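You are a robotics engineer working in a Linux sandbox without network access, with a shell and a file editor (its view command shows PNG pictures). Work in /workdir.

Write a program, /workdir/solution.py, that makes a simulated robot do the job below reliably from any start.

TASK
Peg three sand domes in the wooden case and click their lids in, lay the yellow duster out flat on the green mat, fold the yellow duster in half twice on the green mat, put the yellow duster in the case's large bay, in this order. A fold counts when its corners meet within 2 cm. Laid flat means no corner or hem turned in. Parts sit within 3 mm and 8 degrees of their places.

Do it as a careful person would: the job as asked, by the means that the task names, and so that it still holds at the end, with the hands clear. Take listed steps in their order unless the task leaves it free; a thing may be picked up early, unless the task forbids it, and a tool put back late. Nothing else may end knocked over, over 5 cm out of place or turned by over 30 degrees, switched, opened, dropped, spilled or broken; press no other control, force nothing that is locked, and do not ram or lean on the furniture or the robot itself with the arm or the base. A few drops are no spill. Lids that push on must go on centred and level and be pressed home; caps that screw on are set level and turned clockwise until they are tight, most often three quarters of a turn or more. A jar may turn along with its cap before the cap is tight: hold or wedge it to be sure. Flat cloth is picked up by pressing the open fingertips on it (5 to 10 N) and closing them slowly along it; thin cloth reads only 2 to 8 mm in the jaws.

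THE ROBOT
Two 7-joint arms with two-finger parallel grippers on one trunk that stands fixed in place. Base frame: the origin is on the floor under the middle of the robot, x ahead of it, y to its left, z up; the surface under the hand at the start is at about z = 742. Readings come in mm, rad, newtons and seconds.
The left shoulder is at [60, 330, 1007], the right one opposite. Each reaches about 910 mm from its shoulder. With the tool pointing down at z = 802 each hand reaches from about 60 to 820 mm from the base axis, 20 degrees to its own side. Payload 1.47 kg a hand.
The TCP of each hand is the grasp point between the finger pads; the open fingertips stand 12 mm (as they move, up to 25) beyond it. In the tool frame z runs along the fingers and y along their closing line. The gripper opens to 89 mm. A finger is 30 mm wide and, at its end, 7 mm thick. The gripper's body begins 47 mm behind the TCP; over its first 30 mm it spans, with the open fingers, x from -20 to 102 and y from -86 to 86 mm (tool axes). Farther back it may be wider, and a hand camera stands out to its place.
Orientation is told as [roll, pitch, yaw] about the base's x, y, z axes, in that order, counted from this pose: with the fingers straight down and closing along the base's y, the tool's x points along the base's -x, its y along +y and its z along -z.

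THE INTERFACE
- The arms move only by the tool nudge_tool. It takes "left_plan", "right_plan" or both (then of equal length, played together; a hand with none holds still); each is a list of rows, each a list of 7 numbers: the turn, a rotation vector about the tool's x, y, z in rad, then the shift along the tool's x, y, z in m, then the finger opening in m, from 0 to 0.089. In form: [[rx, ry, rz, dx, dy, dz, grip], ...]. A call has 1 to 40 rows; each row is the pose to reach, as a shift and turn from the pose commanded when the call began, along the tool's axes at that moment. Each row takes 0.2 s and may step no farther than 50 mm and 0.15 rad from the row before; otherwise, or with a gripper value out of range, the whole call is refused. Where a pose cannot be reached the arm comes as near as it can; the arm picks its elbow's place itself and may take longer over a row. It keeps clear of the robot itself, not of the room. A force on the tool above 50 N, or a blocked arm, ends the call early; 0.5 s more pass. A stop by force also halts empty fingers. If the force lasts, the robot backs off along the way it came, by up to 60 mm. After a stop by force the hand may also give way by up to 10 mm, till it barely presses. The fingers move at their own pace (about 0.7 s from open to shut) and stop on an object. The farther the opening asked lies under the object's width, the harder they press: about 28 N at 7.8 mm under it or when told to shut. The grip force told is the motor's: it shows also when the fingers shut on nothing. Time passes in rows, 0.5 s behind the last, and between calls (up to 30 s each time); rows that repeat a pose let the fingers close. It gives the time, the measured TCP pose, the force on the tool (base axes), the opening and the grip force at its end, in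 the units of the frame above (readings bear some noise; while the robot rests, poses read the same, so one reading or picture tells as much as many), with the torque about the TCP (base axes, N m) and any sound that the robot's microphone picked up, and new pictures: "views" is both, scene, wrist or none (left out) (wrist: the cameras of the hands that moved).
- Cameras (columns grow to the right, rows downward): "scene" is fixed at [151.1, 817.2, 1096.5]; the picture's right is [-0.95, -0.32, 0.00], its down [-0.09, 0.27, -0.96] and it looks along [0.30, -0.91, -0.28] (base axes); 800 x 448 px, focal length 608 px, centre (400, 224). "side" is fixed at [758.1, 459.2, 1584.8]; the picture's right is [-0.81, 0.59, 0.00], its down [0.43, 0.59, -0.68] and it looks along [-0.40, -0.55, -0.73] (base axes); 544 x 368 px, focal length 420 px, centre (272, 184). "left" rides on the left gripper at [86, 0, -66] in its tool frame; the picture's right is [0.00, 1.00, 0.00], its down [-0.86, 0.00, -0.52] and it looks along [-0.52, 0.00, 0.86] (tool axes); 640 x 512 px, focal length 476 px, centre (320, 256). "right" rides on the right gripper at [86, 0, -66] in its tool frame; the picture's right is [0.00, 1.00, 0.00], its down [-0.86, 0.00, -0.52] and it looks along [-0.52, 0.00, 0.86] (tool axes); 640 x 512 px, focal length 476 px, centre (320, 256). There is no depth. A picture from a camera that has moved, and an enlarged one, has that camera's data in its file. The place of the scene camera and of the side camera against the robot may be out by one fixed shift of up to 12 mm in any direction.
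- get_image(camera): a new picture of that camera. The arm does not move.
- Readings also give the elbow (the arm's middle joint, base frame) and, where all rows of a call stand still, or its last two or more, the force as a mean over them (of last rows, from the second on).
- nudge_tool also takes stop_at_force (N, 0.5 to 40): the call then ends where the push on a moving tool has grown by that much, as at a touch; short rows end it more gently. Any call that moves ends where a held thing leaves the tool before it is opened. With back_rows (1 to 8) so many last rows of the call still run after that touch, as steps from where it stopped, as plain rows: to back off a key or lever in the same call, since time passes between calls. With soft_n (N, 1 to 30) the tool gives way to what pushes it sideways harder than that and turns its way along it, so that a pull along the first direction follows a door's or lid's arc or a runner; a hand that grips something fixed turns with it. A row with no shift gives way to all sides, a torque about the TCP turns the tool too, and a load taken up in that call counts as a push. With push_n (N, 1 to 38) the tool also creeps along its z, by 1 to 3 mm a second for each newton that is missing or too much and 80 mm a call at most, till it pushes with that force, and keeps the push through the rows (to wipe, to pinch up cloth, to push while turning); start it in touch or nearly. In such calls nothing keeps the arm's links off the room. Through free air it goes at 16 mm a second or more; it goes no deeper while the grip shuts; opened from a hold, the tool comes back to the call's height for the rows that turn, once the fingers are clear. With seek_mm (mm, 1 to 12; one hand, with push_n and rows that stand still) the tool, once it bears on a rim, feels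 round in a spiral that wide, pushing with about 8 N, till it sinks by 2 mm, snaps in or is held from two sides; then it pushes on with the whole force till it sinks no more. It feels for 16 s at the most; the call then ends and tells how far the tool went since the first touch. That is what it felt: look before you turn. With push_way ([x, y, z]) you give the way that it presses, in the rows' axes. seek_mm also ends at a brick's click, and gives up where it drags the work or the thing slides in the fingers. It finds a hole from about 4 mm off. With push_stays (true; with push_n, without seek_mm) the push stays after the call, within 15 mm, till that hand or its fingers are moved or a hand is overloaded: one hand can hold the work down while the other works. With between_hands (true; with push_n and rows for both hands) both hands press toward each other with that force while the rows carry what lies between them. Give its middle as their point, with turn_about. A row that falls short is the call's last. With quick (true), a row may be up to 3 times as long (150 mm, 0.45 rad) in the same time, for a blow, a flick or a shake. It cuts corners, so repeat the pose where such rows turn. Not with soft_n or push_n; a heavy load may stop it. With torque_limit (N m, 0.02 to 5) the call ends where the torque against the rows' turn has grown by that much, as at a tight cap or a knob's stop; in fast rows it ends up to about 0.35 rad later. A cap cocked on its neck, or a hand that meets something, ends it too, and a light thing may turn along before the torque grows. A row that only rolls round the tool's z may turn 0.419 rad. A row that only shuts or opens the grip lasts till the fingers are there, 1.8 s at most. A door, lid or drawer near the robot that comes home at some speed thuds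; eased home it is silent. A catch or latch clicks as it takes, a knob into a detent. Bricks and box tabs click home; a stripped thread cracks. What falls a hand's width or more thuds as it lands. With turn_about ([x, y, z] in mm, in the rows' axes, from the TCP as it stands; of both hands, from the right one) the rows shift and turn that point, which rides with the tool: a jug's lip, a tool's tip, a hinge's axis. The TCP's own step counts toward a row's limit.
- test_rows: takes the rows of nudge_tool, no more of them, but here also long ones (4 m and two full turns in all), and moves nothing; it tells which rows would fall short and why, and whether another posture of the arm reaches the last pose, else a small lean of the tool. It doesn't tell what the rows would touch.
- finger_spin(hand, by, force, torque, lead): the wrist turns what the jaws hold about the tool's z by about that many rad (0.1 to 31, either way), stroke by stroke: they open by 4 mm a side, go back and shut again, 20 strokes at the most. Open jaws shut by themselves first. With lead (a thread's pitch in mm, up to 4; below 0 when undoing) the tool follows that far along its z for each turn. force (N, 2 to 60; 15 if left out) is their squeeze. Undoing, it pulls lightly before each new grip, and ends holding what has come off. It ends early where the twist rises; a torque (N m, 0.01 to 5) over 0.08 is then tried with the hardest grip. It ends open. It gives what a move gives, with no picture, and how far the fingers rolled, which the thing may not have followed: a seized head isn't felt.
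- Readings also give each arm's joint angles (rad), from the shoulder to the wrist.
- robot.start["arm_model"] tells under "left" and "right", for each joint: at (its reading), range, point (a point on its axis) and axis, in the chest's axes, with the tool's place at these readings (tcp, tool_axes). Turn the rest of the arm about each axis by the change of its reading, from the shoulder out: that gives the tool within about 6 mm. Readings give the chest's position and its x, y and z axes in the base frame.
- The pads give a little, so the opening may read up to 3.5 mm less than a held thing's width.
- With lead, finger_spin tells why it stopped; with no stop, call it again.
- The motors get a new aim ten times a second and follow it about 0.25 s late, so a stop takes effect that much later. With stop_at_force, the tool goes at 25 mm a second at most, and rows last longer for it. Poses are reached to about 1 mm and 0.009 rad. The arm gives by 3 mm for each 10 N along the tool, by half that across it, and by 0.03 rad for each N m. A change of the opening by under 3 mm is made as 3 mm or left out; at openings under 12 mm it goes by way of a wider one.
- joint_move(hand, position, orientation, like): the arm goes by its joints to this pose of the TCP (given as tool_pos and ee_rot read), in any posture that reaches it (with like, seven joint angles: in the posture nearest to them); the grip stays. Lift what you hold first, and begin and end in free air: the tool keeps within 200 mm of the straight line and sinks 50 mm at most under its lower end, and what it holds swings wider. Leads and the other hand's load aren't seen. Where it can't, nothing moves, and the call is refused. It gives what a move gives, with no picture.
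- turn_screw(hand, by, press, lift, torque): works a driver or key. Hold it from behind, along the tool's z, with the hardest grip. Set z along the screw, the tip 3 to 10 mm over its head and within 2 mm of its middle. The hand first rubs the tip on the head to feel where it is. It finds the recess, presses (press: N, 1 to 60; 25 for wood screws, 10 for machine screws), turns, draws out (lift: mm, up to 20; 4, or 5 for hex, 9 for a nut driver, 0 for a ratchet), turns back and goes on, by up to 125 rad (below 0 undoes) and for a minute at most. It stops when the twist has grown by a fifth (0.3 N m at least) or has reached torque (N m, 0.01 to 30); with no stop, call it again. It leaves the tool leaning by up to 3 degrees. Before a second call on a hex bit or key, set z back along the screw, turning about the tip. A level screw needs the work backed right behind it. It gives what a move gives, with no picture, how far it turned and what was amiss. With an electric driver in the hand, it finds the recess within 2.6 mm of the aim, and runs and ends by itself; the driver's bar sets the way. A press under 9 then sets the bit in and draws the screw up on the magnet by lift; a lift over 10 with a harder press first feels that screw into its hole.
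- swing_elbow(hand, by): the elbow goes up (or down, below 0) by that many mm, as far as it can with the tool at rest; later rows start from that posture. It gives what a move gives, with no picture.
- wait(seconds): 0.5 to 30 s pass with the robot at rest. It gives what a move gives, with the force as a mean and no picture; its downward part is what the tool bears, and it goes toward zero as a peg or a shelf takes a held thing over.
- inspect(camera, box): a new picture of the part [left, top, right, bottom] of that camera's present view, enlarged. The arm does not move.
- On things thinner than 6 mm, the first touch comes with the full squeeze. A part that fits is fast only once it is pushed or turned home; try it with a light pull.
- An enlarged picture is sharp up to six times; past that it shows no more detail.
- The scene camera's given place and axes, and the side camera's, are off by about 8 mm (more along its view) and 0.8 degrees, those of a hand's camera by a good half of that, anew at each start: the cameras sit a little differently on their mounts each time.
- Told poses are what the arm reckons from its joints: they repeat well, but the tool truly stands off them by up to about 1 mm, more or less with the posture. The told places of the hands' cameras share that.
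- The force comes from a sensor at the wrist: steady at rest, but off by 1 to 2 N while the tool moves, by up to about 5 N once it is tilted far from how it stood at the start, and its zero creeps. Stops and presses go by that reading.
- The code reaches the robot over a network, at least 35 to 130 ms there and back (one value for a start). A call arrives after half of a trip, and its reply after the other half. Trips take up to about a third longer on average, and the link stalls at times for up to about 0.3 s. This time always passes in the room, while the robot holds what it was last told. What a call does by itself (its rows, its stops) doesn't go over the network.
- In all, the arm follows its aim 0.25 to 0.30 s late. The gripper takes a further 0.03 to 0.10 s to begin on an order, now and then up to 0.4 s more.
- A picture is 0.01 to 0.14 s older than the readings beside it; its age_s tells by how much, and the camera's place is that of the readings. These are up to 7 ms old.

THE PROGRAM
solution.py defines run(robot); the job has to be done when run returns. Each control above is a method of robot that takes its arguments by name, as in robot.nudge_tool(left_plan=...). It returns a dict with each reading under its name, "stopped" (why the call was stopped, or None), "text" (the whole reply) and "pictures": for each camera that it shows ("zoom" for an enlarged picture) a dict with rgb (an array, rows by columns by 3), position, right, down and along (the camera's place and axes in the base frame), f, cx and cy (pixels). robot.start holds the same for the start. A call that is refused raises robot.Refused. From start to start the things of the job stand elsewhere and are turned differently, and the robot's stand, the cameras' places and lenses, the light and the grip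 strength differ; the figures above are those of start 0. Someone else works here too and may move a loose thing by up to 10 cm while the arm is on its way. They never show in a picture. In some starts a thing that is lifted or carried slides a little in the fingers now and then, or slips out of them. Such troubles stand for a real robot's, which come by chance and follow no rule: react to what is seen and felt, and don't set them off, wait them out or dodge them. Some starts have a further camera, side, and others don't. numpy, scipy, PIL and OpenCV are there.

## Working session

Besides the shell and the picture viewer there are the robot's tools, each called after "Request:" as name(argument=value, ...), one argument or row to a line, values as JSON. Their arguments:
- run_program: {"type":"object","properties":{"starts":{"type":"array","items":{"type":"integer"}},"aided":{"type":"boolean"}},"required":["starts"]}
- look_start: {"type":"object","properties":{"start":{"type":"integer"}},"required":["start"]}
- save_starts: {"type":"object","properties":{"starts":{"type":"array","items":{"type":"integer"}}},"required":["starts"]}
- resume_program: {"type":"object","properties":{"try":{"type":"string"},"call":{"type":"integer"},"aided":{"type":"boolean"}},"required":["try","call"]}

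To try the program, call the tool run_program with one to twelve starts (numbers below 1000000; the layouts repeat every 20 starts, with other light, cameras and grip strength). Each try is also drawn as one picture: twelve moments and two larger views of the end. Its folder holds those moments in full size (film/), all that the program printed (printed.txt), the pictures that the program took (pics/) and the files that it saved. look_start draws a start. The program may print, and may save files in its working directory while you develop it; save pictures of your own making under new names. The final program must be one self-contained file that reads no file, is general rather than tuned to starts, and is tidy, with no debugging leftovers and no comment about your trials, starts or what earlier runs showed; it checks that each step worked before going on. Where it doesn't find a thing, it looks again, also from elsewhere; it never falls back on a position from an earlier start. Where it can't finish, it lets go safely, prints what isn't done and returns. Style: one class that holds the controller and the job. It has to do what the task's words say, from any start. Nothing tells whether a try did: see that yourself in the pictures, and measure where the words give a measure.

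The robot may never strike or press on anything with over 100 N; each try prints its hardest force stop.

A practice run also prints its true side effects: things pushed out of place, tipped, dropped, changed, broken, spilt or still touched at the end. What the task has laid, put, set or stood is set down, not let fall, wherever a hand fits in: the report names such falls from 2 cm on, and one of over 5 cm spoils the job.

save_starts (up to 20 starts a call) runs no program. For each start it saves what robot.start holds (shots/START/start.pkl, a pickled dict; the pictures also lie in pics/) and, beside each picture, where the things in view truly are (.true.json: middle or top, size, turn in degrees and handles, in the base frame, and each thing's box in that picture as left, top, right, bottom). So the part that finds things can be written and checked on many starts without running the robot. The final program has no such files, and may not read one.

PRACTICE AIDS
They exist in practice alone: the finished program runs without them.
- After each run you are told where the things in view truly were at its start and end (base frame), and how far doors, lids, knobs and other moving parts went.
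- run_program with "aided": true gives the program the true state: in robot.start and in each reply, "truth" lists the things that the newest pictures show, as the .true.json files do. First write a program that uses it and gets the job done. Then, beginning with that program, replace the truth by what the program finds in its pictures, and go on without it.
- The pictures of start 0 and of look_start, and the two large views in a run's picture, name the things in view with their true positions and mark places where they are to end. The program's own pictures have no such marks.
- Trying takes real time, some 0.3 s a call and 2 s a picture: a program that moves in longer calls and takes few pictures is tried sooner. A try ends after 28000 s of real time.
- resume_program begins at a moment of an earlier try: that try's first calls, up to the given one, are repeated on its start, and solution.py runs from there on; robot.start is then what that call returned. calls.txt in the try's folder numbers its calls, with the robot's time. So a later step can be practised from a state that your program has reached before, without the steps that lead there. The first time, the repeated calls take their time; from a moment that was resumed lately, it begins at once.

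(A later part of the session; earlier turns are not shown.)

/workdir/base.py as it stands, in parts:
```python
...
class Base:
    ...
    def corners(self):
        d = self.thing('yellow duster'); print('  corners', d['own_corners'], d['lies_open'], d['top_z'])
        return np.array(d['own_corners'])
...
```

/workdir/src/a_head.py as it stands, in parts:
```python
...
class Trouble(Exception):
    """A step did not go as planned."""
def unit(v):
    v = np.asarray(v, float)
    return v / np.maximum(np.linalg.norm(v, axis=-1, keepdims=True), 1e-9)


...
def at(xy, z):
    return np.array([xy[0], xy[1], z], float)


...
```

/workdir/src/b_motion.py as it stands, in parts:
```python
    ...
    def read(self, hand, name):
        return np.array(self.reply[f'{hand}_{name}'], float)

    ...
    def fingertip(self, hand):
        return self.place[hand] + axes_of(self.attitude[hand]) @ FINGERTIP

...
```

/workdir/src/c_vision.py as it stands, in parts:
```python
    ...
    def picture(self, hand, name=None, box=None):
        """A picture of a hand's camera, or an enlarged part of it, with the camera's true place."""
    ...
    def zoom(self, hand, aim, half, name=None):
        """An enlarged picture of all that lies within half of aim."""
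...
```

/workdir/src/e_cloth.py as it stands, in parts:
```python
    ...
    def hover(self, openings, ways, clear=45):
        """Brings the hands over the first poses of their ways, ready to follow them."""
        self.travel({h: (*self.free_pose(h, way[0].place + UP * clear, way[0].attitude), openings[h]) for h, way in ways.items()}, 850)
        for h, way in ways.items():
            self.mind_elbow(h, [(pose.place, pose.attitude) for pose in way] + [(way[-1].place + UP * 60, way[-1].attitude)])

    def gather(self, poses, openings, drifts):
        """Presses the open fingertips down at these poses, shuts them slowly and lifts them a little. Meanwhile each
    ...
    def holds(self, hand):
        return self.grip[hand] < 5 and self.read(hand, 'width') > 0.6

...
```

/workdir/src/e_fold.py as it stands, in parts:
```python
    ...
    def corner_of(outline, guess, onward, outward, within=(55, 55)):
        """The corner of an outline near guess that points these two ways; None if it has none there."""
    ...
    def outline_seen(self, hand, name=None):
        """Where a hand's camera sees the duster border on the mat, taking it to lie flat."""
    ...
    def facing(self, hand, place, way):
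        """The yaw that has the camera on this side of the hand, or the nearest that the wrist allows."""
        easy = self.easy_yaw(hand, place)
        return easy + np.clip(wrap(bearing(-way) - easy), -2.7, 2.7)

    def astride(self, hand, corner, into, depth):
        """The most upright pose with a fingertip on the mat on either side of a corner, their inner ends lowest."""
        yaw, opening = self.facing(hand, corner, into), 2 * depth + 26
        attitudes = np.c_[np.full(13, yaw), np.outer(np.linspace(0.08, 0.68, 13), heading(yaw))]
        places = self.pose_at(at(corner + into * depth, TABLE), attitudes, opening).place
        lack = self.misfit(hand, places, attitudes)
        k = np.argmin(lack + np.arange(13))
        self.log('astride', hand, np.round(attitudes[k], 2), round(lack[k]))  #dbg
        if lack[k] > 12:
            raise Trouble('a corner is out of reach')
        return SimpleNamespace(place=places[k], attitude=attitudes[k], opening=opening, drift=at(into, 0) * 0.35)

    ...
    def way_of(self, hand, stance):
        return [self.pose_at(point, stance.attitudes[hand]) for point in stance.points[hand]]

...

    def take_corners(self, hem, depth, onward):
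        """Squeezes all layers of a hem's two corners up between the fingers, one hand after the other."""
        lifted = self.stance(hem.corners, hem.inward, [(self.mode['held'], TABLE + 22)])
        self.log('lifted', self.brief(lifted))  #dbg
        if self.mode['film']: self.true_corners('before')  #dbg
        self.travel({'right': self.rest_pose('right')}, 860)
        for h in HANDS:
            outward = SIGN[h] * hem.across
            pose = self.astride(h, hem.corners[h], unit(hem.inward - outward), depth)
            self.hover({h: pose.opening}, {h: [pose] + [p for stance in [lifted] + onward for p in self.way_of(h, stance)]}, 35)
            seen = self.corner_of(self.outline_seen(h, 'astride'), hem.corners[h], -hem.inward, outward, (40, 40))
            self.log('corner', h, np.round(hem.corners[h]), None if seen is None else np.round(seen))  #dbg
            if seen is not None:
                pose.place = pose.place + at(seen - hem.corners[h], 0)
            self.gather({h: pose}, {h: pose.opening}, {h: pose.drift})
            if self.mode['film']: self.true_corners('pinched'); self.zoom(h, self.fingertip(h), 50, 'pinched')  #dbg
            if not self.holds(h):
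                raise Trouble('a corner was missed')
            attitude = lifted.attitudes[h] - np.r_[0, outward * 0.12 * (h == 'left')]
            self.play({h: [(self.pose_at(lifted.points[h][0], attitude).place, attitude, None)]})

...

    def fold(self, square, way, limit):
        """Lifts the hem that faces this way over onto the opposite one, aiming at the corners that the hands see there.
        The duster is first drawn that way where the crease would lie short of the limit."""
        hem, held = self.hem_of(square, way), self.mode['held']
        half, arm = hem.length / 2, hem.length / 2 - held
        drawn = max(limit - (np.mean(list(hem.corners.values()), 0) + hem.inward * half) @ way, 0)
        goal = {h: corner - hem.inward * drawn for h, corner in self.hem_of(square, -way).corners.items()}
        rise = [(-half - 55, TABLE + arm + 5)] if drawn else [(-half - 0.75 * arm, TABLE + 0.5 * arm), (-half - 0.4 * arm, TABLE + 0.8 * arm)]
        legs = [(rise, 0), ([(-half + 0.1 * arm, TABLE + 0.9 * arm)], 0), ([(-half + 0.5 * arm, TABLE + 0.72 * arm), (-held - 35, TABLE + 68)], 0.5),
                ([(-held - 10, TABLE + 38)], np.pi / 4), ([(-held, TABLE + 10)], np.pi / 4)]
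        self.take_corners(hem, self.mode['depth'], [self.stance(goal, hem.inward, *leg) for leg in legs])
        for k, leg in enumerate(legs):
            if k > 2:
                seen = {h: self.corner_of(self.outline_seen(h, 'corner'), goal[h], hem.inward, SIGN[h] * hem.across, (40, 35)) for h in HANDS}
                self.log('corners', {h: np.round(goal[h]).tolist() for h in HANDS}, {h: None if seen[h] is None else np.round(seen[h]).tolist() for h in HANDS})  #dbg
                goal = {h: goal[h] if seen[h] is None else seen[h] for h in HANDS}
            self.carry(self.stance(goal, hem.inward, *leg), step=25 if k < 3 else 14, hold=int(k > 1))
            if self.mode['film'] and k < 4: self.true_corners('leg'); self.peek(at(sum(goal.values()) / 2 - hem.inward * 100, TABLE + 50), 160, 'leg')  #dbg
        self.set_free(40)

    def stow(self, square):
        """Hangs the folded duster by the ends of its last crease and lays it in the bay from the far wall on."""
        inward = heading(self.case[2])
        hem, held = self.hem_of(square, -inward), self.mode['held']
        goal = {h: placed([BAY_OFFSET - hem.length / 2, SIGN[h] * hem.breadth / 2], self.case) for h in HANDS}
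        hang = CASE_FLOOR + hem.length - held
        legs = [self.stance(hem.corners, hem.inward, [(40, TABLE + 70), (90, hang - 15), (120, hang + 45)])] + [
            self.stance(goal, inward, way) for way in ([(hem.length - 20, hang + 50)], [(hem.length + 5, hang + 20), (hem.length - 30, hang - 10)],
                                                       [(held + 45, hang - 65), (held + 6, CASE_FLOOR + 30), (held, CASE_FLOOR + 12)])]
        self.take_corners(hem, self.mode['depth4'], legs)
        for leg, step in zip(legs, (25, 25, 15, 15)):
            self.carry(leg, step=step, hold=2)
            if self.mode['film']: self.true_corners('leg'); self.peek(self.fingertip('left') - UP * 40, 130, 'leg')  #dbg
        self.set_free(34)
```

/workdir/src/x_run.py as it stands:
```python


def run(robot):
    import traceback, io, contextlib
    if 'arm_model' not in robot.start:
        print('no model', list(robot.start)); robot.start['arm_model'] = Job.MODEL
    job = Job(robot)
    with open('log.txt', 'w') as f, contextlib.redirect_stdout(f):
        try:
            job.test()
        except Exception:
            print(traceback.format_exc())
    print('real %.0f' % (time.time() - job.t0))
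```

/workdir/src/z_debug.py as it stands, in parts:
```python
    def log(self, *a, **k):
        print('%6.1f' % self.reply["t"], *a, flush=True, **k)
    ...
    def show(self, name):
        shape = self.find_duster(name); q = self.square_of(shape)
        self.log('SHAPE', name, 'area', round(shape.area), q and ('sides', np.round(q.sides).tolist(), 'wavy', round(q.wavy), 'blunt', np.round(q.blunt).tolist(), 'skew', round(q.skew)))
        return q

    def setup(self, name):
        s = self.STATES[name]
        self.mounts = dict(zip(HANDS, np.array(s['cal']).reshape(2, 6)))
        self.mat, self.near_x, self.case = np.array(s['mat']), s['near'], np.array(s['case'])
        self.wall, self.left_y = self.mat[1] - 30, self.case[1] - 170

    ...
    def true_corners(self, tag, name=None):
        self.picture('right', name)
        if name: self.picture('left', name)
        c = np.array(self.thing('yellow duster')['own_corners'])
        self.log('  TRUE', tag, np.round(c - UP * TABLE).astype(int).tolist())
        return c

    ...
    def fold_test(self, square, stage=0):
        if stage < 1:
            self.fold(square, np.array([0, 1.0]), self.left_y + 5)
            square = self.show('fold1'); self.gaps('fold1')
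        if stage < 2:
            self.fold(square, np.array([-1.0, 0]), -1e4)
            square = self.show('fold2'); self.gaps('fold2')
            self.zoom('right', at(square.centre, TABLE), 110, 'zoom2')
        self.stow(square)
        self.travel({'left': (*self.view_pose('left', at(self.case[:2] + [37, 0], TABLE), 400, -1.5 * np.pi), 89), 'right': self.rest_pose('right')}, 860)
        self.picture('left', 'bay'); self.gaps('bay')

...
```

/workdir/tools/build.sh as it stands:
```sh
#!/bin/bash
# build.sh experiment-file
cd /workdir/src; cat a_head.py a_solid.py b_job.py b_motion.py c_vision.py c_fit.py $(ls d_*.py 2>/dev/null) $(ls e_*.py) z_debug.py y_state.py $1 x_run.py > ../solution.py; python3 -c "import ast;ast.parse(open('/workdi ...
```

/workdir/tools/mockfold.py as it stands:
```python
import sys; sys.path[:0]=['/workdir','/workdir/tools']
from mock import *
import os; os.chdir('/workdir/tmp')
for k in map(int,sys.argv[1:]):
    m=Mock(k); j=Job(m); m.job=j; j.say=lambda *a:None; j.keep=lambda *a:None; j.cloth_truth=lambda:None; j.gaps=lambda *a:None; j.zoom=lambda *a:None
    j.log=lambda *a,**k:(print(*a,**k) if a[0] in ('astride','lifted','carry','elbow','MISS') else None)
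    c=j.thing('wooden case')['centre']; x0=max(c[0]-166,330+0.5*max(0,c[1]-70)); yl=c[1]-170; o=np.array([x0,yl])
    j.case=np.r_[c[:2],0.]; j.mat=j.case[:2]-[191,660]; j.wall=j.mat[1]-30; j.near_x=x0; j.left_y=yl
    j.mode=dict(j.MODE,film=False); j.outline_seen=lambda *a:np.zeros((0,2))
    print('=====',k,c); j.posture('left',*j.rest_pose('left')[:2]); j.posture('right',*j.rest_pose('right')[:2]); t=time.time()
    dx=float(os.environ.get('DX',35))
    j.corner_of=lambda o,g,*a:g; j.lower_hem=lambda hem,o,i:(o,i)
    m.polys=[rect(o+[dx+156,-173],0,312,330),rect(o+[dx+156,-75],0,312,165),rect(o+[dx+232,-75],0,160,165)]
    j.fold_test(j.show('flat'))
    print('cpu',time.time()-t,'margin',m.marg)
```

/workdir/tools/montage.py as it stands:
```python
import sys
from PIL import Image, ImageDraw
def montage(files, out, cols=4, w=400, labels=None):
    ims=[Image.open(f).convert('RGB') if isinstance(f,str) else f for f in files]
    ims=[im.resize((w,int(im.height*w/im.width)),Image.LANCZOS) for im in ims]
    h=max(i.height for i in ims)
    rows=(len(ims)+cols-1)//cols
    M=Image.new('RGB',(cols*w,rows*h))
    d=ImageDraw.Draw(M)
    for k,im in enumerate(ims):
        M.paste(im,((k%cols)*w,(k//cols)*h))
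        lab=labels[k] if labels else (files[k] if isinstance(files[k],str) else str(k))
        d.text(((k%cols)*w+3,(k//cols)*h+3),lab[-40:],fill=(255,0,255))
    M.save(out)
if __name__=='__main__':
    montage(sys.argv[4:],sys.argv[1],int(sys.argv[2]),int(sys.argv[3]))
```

View /workdir/tmp/m.png

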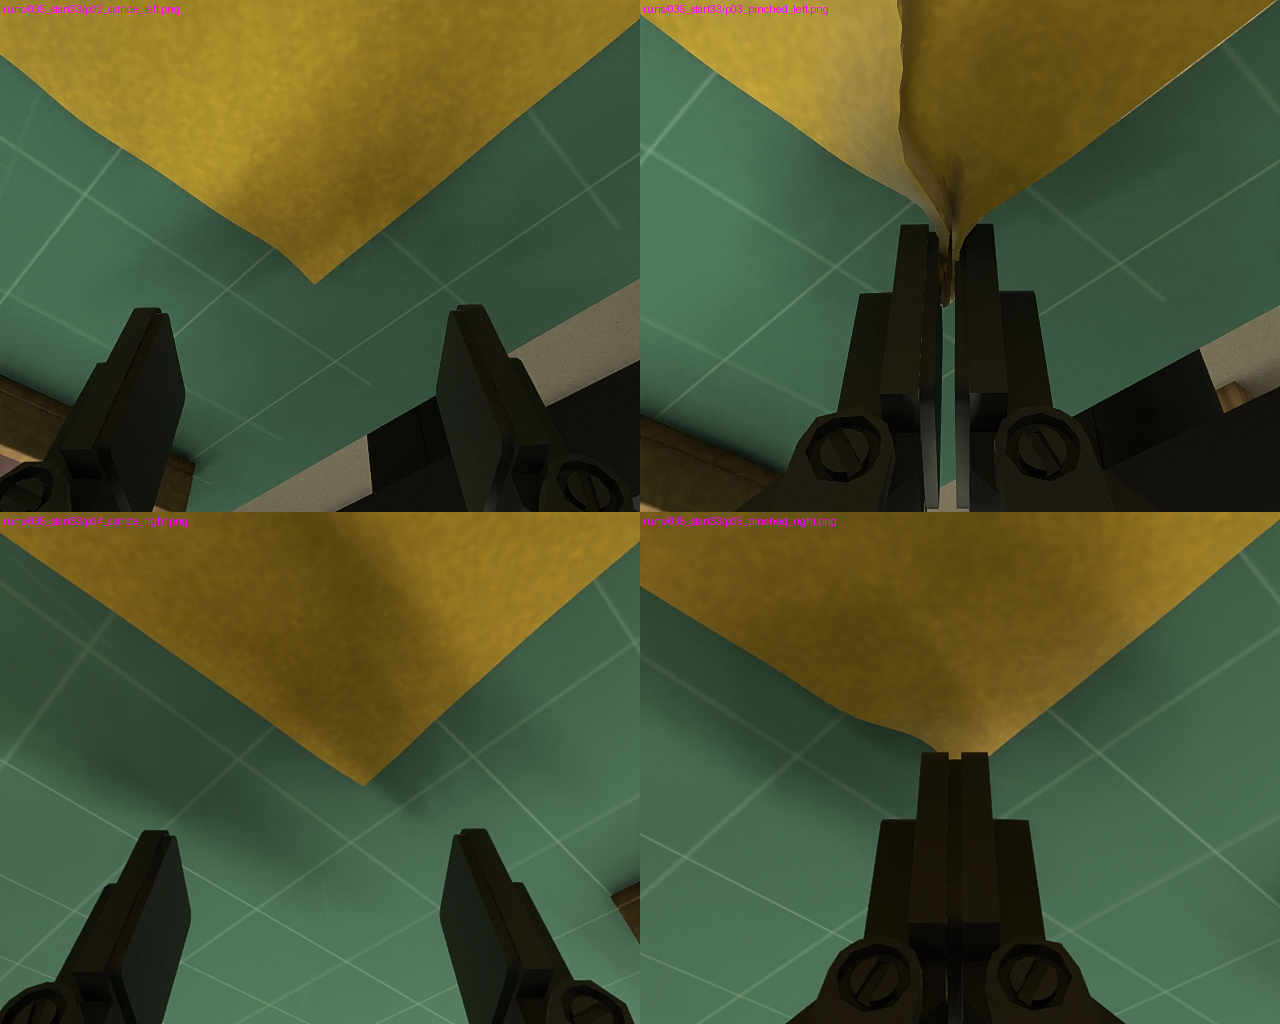

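```bash
cd /workdir; python3 - <<'E'
p='src/e_fold.py'; s=open(p).read()
s=s.replace('''    def astride(self, hand, corner, into, depth):''','''    def astride(self, hand, corner, into, depth, opening):''')
s=s.replace('''        yaw, opening = self.facing(hand, corner, into), 2 * depth + 26
''','''        yaw = self.facing(hand, corner, into)
''')
s=s.replace("    def take_corners(self, hem, depth, onward):","    def take_corners(self, hem, grips, onward):")
a=s.index("            pose = self.astride(h, hem.corners[h]"); b=s.index("            attitude = lifted.attitudes[h]")
s=s[:a]+'''            corner = hem.corners[h]
            for grip in grips:
                pose = self.astride(h, corner, unit(hem.inward - outward), *grip)
                self.hover({h: pose.opening}, {h: [pose] + [p for stance in [lifted] + onward for p in self.way_of(h, stance)]}, 35)
                seen = self.corner_of(self.outline_seen(h, 'astride'), corner, -hem.inward, outward, (40, 40))
                self.log('corner', h, grip, np.round(corner), None if seen is None else np.round(seen))  #dbg
                if seen is not None:
                    pose.place, corner = pose.place + at(seen - corner, 0), seen
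                self.gather({h: pose}, {h: pose.opening}, {h: pose.drift})
                if self.mode['film']: self.true_corners('pinched'); self.zoom(h, self.fingertip(h), 50, 'pinched')  #dbg
                if self.holds(h):
                    break
            else:
                raise Trouble('a corner was missed')
'''+s[b:]
s=s.replace("def fold(self, square, way, limit):","def fold(self, square, way, limit, grips):").replace("self.take_corners(hem, self.mode['depth'], [","self.take_corners(hem, grips, [").replace("self.mode['depth4']","self.mode['grips4']")
open(p,'w').write(s)
p='src/z_debug.py'; s=open(p).read()
s=s.replace("self.left_y + 5)","self.left_y + 5, self.mode['grips1'])").replace("0]), -1e4)","0]), -1e4, self.mode['grips2'])")
open(p,'w').write(s)
E
cat > src/x_scoop.py <<'E'

    MODE = dict(film=True, tuck=5, rise=3, grips1=[(28, 38), (34, 44), (26, 78)], grips2=[(20, 66), (24, 74), (28, 82)], grips4=[(23, 72), (26, 78)], held=23)

    def test(self):
        self.setup('021_start33')
        self.mode = dict(self.MODE)
        self.picture('left')
        self.fold_test(self.show('flat'), 0)
E
tools/build.sh x_scoop.py; python3 tools/mockfold.py 13 | grep -v carry
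```

```text
===== 13 [490.0, 50.0, 754.0]
lifted cost 0.01 gap 17 [[-4.71, 0.05, -0.05], [-4.71, 0.0, 0.0]]
astride left [-3.93 -0.06  0.06] 0
astride right [-5.5   0.06  0.06] 0
lifted cost 0.01 gap 27 [[-3.14, 0.05, -0.05], [-3.14, -0.05, 0.05]]
astride left [-3.93 -0.06  0.06] 0
astride right [-2.36 -0.06 -0.06] 0
lifted cost 0.01 gap 12 [[-3.14, 0.0, 0.0], [-3.14, -0.05, 0.05]]
astride left [-3.93 -0.06  0.06] 0
astride right [-2.36 -0.06 -0.06] 0
cpu 3.547222852706909 margin 255.0207646118178
```

Request:
resume_program(
  try="021_start33",
  call=65,
  aided=true,
)

```text
start 33: the program ran to its end; ended at 307 s after 168 calls; force stops 0; side effects: none; picture: runs/036_start33/film.png
truly, at the start (base frame, mm): collared sand dome middle [369.0, 291.0, 768.0], turned 6.0 degrees; collared sand dome middle [368.0, 217.0, 768.0], turned -101.0 degrees; collared sand dome middle [553.0, 291.0, 768.0], turned 117.0 degrees; cast lid middle [561.0, 212.0, 749.0], turned 26.0 degrees; cast lid middle [471.0, 174.0, 748.0], turned -125.0 degrees; cast lid middle [434.0, 319.0, 748.0], turned 56.0 degrees; yellow duster middle [544.0, -340.0, 763.0], its own corners [[526.0, -365.0, 743.0], [427.0, -418.0, 757.0], [511.0, -357.0, 796.0], [676.0, -335.0, 744.0]], 28% lying open; green mat top [691.0, 10.0, 742.0], turned -90.0 degrees; case's large bay top [527.0, 50.0, 748.0], turned -90.0 degrees; dome board middle [455.0, 250.0, 746.0], turned -90.0 degrees; wooden case middle [490.0, 50.0, 754.0], turned -90.0 degrees
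truly, at the end (base frame, mm): collared sand dome middle [369.0, 291.0, 768.0], turned 6.0 degrees; collared sand dome middle [368.0, 217.0, 768.0], turned -101.0 degrees; collared sand dome middle [553.0, 291.0, 768.0], turned 117.0 degrees; cast lid middle [561.0, 212.0, 749.0], turned 26.0 degrees; cast lid middle [471.0, 174.0, 748.0], turned -125.0 degrees; cast lid middle [434.0, 319.0, 748.0], turned 56.0 degrees; yellow duster middle [511.0, 46.0, 757.0], its own corners [[582.0, 6.0, 749.0], [575.0, 0.0, 778.0], [608.0, -42.0, 753.0], [581.0, -16.0, 764.0]], 26% lying open; green mat top [691.0, 10.0, 742.0], turned -90.0 degrees; case's large bay top [527.0, 50.0, 748.0], turned -90.0 degrees; wooden case middle [490.0, 50.0, 754.0], turned -90.0 degrees; dome board middle [455.0, 250.0, 746.0], turned -90.0 degrees
real 826
```

```bash
cd /workdir; d=$(ls -d runs/*_start33 | tail -1); echo $d; grep -v "PIC\|cost" $d/log.txt | cut -c1-260; ls $d/ | grep png | tr '\n' ' '
```

```text
runs/036_start33
 125.9   TRUE corners [[688, -514, 743], [376, -509, 746], [376, -180, 748], [687, -178, 744]] open 1.0 top 751.0 dist [312, 329, 311, 336, 457, 454]
 125.9 SHAPE flat area 103607 ('sides', [314.0, 333.0, 312.0, 330.0], 'wavy', 3, 'blunt', [0.0, 3.0, 2.0, 4.0], 'skew', 7)
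 125.9   TRUE before [[688, -514, 1], [376, -509, 4], [376, -180, 6], [687, -178, 2]]
 129.1 astride left [-3.93 -0.06  0.06] 0
 131.9 corner left (28, 38) [ 375. -177.] [ 373. -178.]
 135.1 press l [384.6, -190.1, 768.5] o[-3.93, -0.05, 0.05] F[-0.7, 1.8, 8.5] w38.5 ff0.8
 138.2 shut l [388.6, -193.8, 768.9] o[-3.94, -0.05, 0.05] F[-0.5, -0.2, 3.6] w2.1 ff23.2
 139.2 lifted l [389.2, -192.1, 791.5] o[-3.94, -0.05, 0.05] F[0.1, 0.1, -0.5] w2.1 ff23.6
 139.2   TRUE pinched [[689, -513, 1], [375, -508, 3], [379, -182, 33], [683, -175, 2]]
 141.7 astride right [-5.5   0.06  0.06] 0
 145.2 corner right (28, 38) [ 687. -177.] [ 675. -171.]
 148.3 press r [665.5, -181.7, 768.7] o[-5.5, 0.05, 0.06] F[-2.7, -0.3, 9.2] w38.5 ff1.4
 151.3 shut r [660.3, -185.2, 769.3] o[-5.51, 0.06, 0.06] F[0.0, 0.6, 4.0] w0.0 ff19.6
 152.5 lifted r [659.2, -186.2, 791.7] o[-5.51, 0.06, 0.06] F[-0.1, 0.1, -0.1] w0.0 ff19.3
 152.5   TRUE pinched [[694, -492, 1], [378, -502, 1], [395, -172, 29], [671, -160, 2]]
 152.5 astride right [-5.5   0.06  0.06] 0
 156.2 corner right (34, 44) [ 675. -171.] [ 670. -161.]
 159.1 press r [656.4, -175.5, 768.4] o[-5.5, 0.06, 0.06] F[-2.0, -0.4, 7.5] w44.4 ff1.3
 162.0 shut r [651.2, -180.0, 769.3] o[-5.5, 0.05, 0.06] F[-0.9, 0.8, 3.8] w2.4 ff20.5
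 163.1 lifted r [650.3, -181.2, 791.4] o[-5.5, 0.05, 0.06] F[-0.4, 0.6, -0.1] w2.4 ff20.3
 163.1   TRUE pinched [[702, -476, 1], [388, -501, 1], [395, -172, 29], [667, -164, 32]]
 167.8   TRUE leg [[701, -260, 1], [390, -287, 1], [404, -30, 157], [667, -25, 153]]
 169.7   TRUE leg [[702, -257, 1], [390, -287, 1], [401, -99, 135], [667, -94, 133]]
 172.7   TRUE leg [[702, -257, 1], [391, -289, 1], [415, -196, 76], [649, -194, 70]]
 172.7 corners {'left': [375.0, -280.0], 'right': [690.0, -284.0]} {'left': [386.0, -288.0], 'right': [701.0, -259.0]}
 175.6   TRUE leg [[702, -257, 1], [391, -289, 1], [429, -230, 45], [651, -206, 42]]
 175.6 corners {'left': [386.0, -288.0], 'right': [701.0, -259.0]} {'left': [386.0, -287.0], 'right': [701.0, -259.0]}
 178.4 end l [420.1, -246.9, 779.9] o[-5.46, 0.01, -0.2] F[14.0, 1.4, 0.4] w2.8 ff23.9 | r [669.0, -231.1, 778.5] o[-3.88, -0.1, 0.1] F[-15.2, -1.2, 1.6] w2.4 ff21.2
 178.4   TRUE end [[698, -257, 5], [388, -289, 1], [428, -242, 18], [651, -215, 17]]
 181.1 short left 15.3 0.032 []
 181.1 short right 7.7 0.021 []
 181.1   TRUE open [[692, -261, 1], [386, -292, 1], [393, -252, 26], [687, -236, 25]]
 188.6   TRUE corners [[694, -261, 743], [385, -291, 743], [401, -244, 767], [688, -232, 765]] open 0.42 top 767.0 dist [310, 55, 287, 36, 294, 309]
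 188.6 SHAPE fold1 area 43725 ('sides', [139.0, 307.0, 144.0, 317.0], 'wavy', 7, 'blunt', [1.0, 3.0, 6.0, 5.0], 'skew', 6)
 188.6 GAPS fold1 [[152, -4, 1], [-157, -34, 1], [-141, 13, 25], [146, 25, 23]] near [37.0, 55.0, 55.0, 37.0] max 310
 188.6   TRUE before [[694, -261, 1], [385, -291, 1], [401, -244, 25], [688, -232, 23]]
 191.7 astride left [-3.82 -0.06  0.05] 0
 194.4 corner left (20, 66) [ 370. -154.] [ 363. -149.]
 198.1 press l [368.7, -154.7, 763.9] o[-3.82, -0.06, 0.04] F[-1.7, 2.2, 11.3] w61.2 ff3.4
 201.9 shut l [377.5, -160.2, 767.8] o[-3.82, -0.06, 0.04] F[-0.8, 0.3, 3.5] w2.4 ff22.6
 202.9 lifted l [377.7, -159.6, 790.6] o[-3.82, -0.06, 0.05] F[0.0, 0.0, -0.7] w2.4 ff22.5
 202.9   TRUE pinched [[694, -261, 1], [381, -283, 1], [400, -232, 25], [688, -233, 23]]
 205.6 astride right [-2.25 -0.05 -0.06] 0
 207.4 corner right (20, 66) [ 385. -291.] [ 382. -288.]
 210.3 press r [387.4, -282.5, 762.6] o[-2.24, -0.05, -0.06] F[-2.6, 0.2, 9.6] w66.8 ff2.9
 214.8 shut r [393.9, -273.9, 768.6] o[-2.24, -0.05, -0.07] F[-0.6, 0.5, 0.0] w2.1 ff20.2
 215.8 lifted r [393.5, -273.0, 793.7] o[-2.24, -0.05, -0.07] F[-0.3, 0.5, -0.7] w2.1 ff20.5
 215.8   TRUE pinched [[693, -262, 1], [395, -271, 37], [424, -243, 75], [686, -238, 24]]
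 220.2   TRUE leg [[693, -262, 1], [475, -265, 118], [519, -264, 148], [686, -242, 26]]
 221.9   TRUE leg [[693, -262, 1], [541, -257, 130], [583, -249, 158], [686, -243, 26]]
 224.9   TRUE leg [[693, -262, 1], [626, -243, 79], [668, -254, 104], [687, -246, 27]]
 224.9 corners {'left': [690.0, -127.0], 'right': [694.0, -261.0]} {'left': [685.0, -128.0], 'right': [692.0, -262.0]}
 227.7   TRUE leg [[693, -263, 1], [651, -237, 50], [692, -254, 71], [687, -249, 27]]
 227.7 corners {'left': [685.0, -128.0], 'right': [692.0, -262.0]} {'left': [685.0, -128.0], 'right': [692.0, -262.0]}
 230.4 end l [648.9, -160.4, 776.9] o[-2.28, 0.2, -0.2] F[-0.8, -4.9, 1.7] w2.4 ff22.5 | r [658.8, -237.9, 780.4] o[-3.84, -0.05, 0.25] F[-1.2, 4.4, 1.8] w2.1 ff20.3
 230.4   TRUE end [[691, -262, 1], [662, -238, 24], [704, -249, 46], [687, -245, 4]]
 232.7   TRUE open [[686, -259, 1], [691, -252, 19], [720, -254, 1], [679, -247, 4]]
 240.2   TRUE corners [[687, -258, 743], [692, -244, 760], [723, -253, 743], [681, -246, 749]] open 0.25 top 782.0 dist [22, 36, 43, 14, 36, 15]
 240.2 SHAPE fold2 area 26291 ('sides', [160.0, 188.0, 152.0, 159.0], 'wavy', 14, 'blunt', [6.0, 18.0, 4.0, 16.0], 'skew', 5)
 240.2 GAPS fold2 [[-9, -8, 1], [-4, 6, 18], [27, -3, 1], [-15, 4, 7]] near [15.0, 16.0, 36.0, 15.0] max 43
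 240.2   TRUE before [[687, -258, 1], [692, -244, 18], [723, -253, 1], [681, -246, 7]]
 243.8 astride left [-4.01 -0.05  0.06] 0
 246.7 corner left (23, 72) [ 553. -122.] [ 541. -109.]
 250.4 press l [548.3, -117.1, 761.8] o[-4.01, -0.05, 0.05] F[0.3, -0.1, 5.8] w69.3 ff0.0
 254.1 shut l [555.6, -126.3, 767.6] o[-4.01, -0.05, 0.06] F[-1.5, -0.1, 4.9] w2.1 ff21.3
 255.1 lifted l [555.1, -125.8, 790.0] o[-4.01, -0.05, 0.07] F[0.0, -0.2, -0.5] w2.1 ff21.3
 255.1   TRUE pinched [[683, -254, 1], [688, -238, 19], [721, -252, 1], [678, -242, 8]]
 257.7 astride right [-2.44 -0.06 -0.05] 0
 259.6 corner right (23, 72) [ 541. -279.] [ 519. -272.]
 263.1 press r [527.5, -265.6, 760.3] o[-2.44, -0.06, -0.05] F[-1.1, 0.5, 6.2] w73.8 ff0.0
 266.8 shut r [535.8, -257.8, 767.9] o[-2.44, -0.07, -0.05] F[-0.8, 0.1, -0.4] w0.0 ff19.2
 268.0 lifted r [535.5, -258.1, 793.4] o[-2.44, -0.07, -0.05] F[-0.6, 0.4, -0.4] w0.0 ff19.0
 268.0   TRUE pinched [[681, -254, 1], [685, -238, 21], [715, -254, 1], [675, -242, 8]]
 268.0 astride right [-2.44 -0.06 -0.05] 0
 270.5 corner right (26, 78) [ 519. -272.] [ 523. -267.]
 274.0 press r [534.2, -258.9, 760.0] o[-2.44, -0.05, -0.04] F[1.1, -0.7, 4.2] w75.6 ff0.1
 277.7 shut r [542.4, -249.9, 767.9] o[-2.44, -0.06, -0.05] F[-1.8, 0.1, 2.8] w2.8 ff23.4
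 278.7 lifted r [542.9, -250.4, 791.5] o[-2.45, -0.06, -0.05] F[-0.6, 0.3, -0.5] w2.8 ff24.3
 278.7   TRUE pinched [[677, -256, 1], [677, -244, 23], [705, -260, 1], [667, -248, 9]]
 284.2 short left 7.4 0.016 []
 284.2   TRUE leg [[671, -254, 82], [716, -264, 119], [702, -284, 70], [703, -266, 90]]
 287.9   TRUE leg [[602, 4, 83], [648, -8, 120], [631, -26, 72], [632, -8, 92]]
 290.9   TRUE leg [[590, 7, 19], [641, -9, 63], [630, -25, 24], [623, -8, 33]]
 295.1   TRUE leg [[581, 7, 7], [575, -1, 37], [608, -43, 11], [581, -17, 22]]
 295.1 end l [447.9, 106.9, 787.3] o[-3.14, 0.05, -0.05] F[-0.2, -9.8, 0.0] w2.4 ff22.5 | r [451.4, -6.4, 786.8] o[-3.14, -0.04, 0.05] F[-1.4, 10.0, 0.6] w3.5 ff24.4
 295.1   TRUE end [[581, 7, 7], [575, -1, 37], [608, -43, 11], [581, -17, 22]]
 299.7 short left 7.9 0.022 []
 299.7 short right 8.6 0.016 []
 299.7   TRUE open [[582, 6, 7], [576, 0, 35], [609, -42, 11], [581, -16, 22]]
 307.0 GAPS bay [[-4, 19, 7], [-12, 13, 36], [22, -29, 11], [-6, -3, 22]] near [27.0, 22.0, 39.0, 22.0] max 59
film.png p01_flat_right.png p02_astride_left.png p03_pinched_left.png p04_astride_right.png p05_pinched_right.png p06_astride_right.png p07_pinched_right.png p08_leg.png p09_leg.png p10_leg.png p11_corner_left.png p12_corner_right.png p13_leg.png p14_corner_left.png p15_corner_right.png p16_end_left.png p17_end_right.png p18_open_left.png p19_open_right.png p20_fold1_right.png p21_astride_left.png p22_pinched_left.png p23_astride_right.png p24_pinched_right.png p25_leg.png p26_leg.png p27_leg.png p28_corner_left.png p29_corner_right.png p30_leg.png p31_corner_left.png p32_corner_right.png p33_end_left.png p34_end_right.png p35_open_left.png p36_open_right.png p37_fold2_right.png p38_zoom2_right.png p39_astride_left.png p40_pinched_left.png p41_astride_right.png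 p42_pinched_right.png p43_astride_right.png p44_pinched_right.png p45_leg.png p46_leg.png p47_leg.png p48_leg.png p49_end_left.png p50_end_right.png p51_open_left.png p52_open_right.png p53_bay_left.png 
```

```bash
cd /workdir; d=runs/036_start33; python3 tools/montage.py tmp/m.png 4 480 $d/p03*.png $d/p05*.png $d/p07*.png $d/p09*.png $d/p10*.png $d/p13*.png $d/p14*.png $d/p15*.png $d/p16*.png $d/p17*.png $d/p18*.png $d/p19*.png $d/p20*.png $d/p22*.png $d/p23*.png $d/p24*.png
```

```text
(no output)
```

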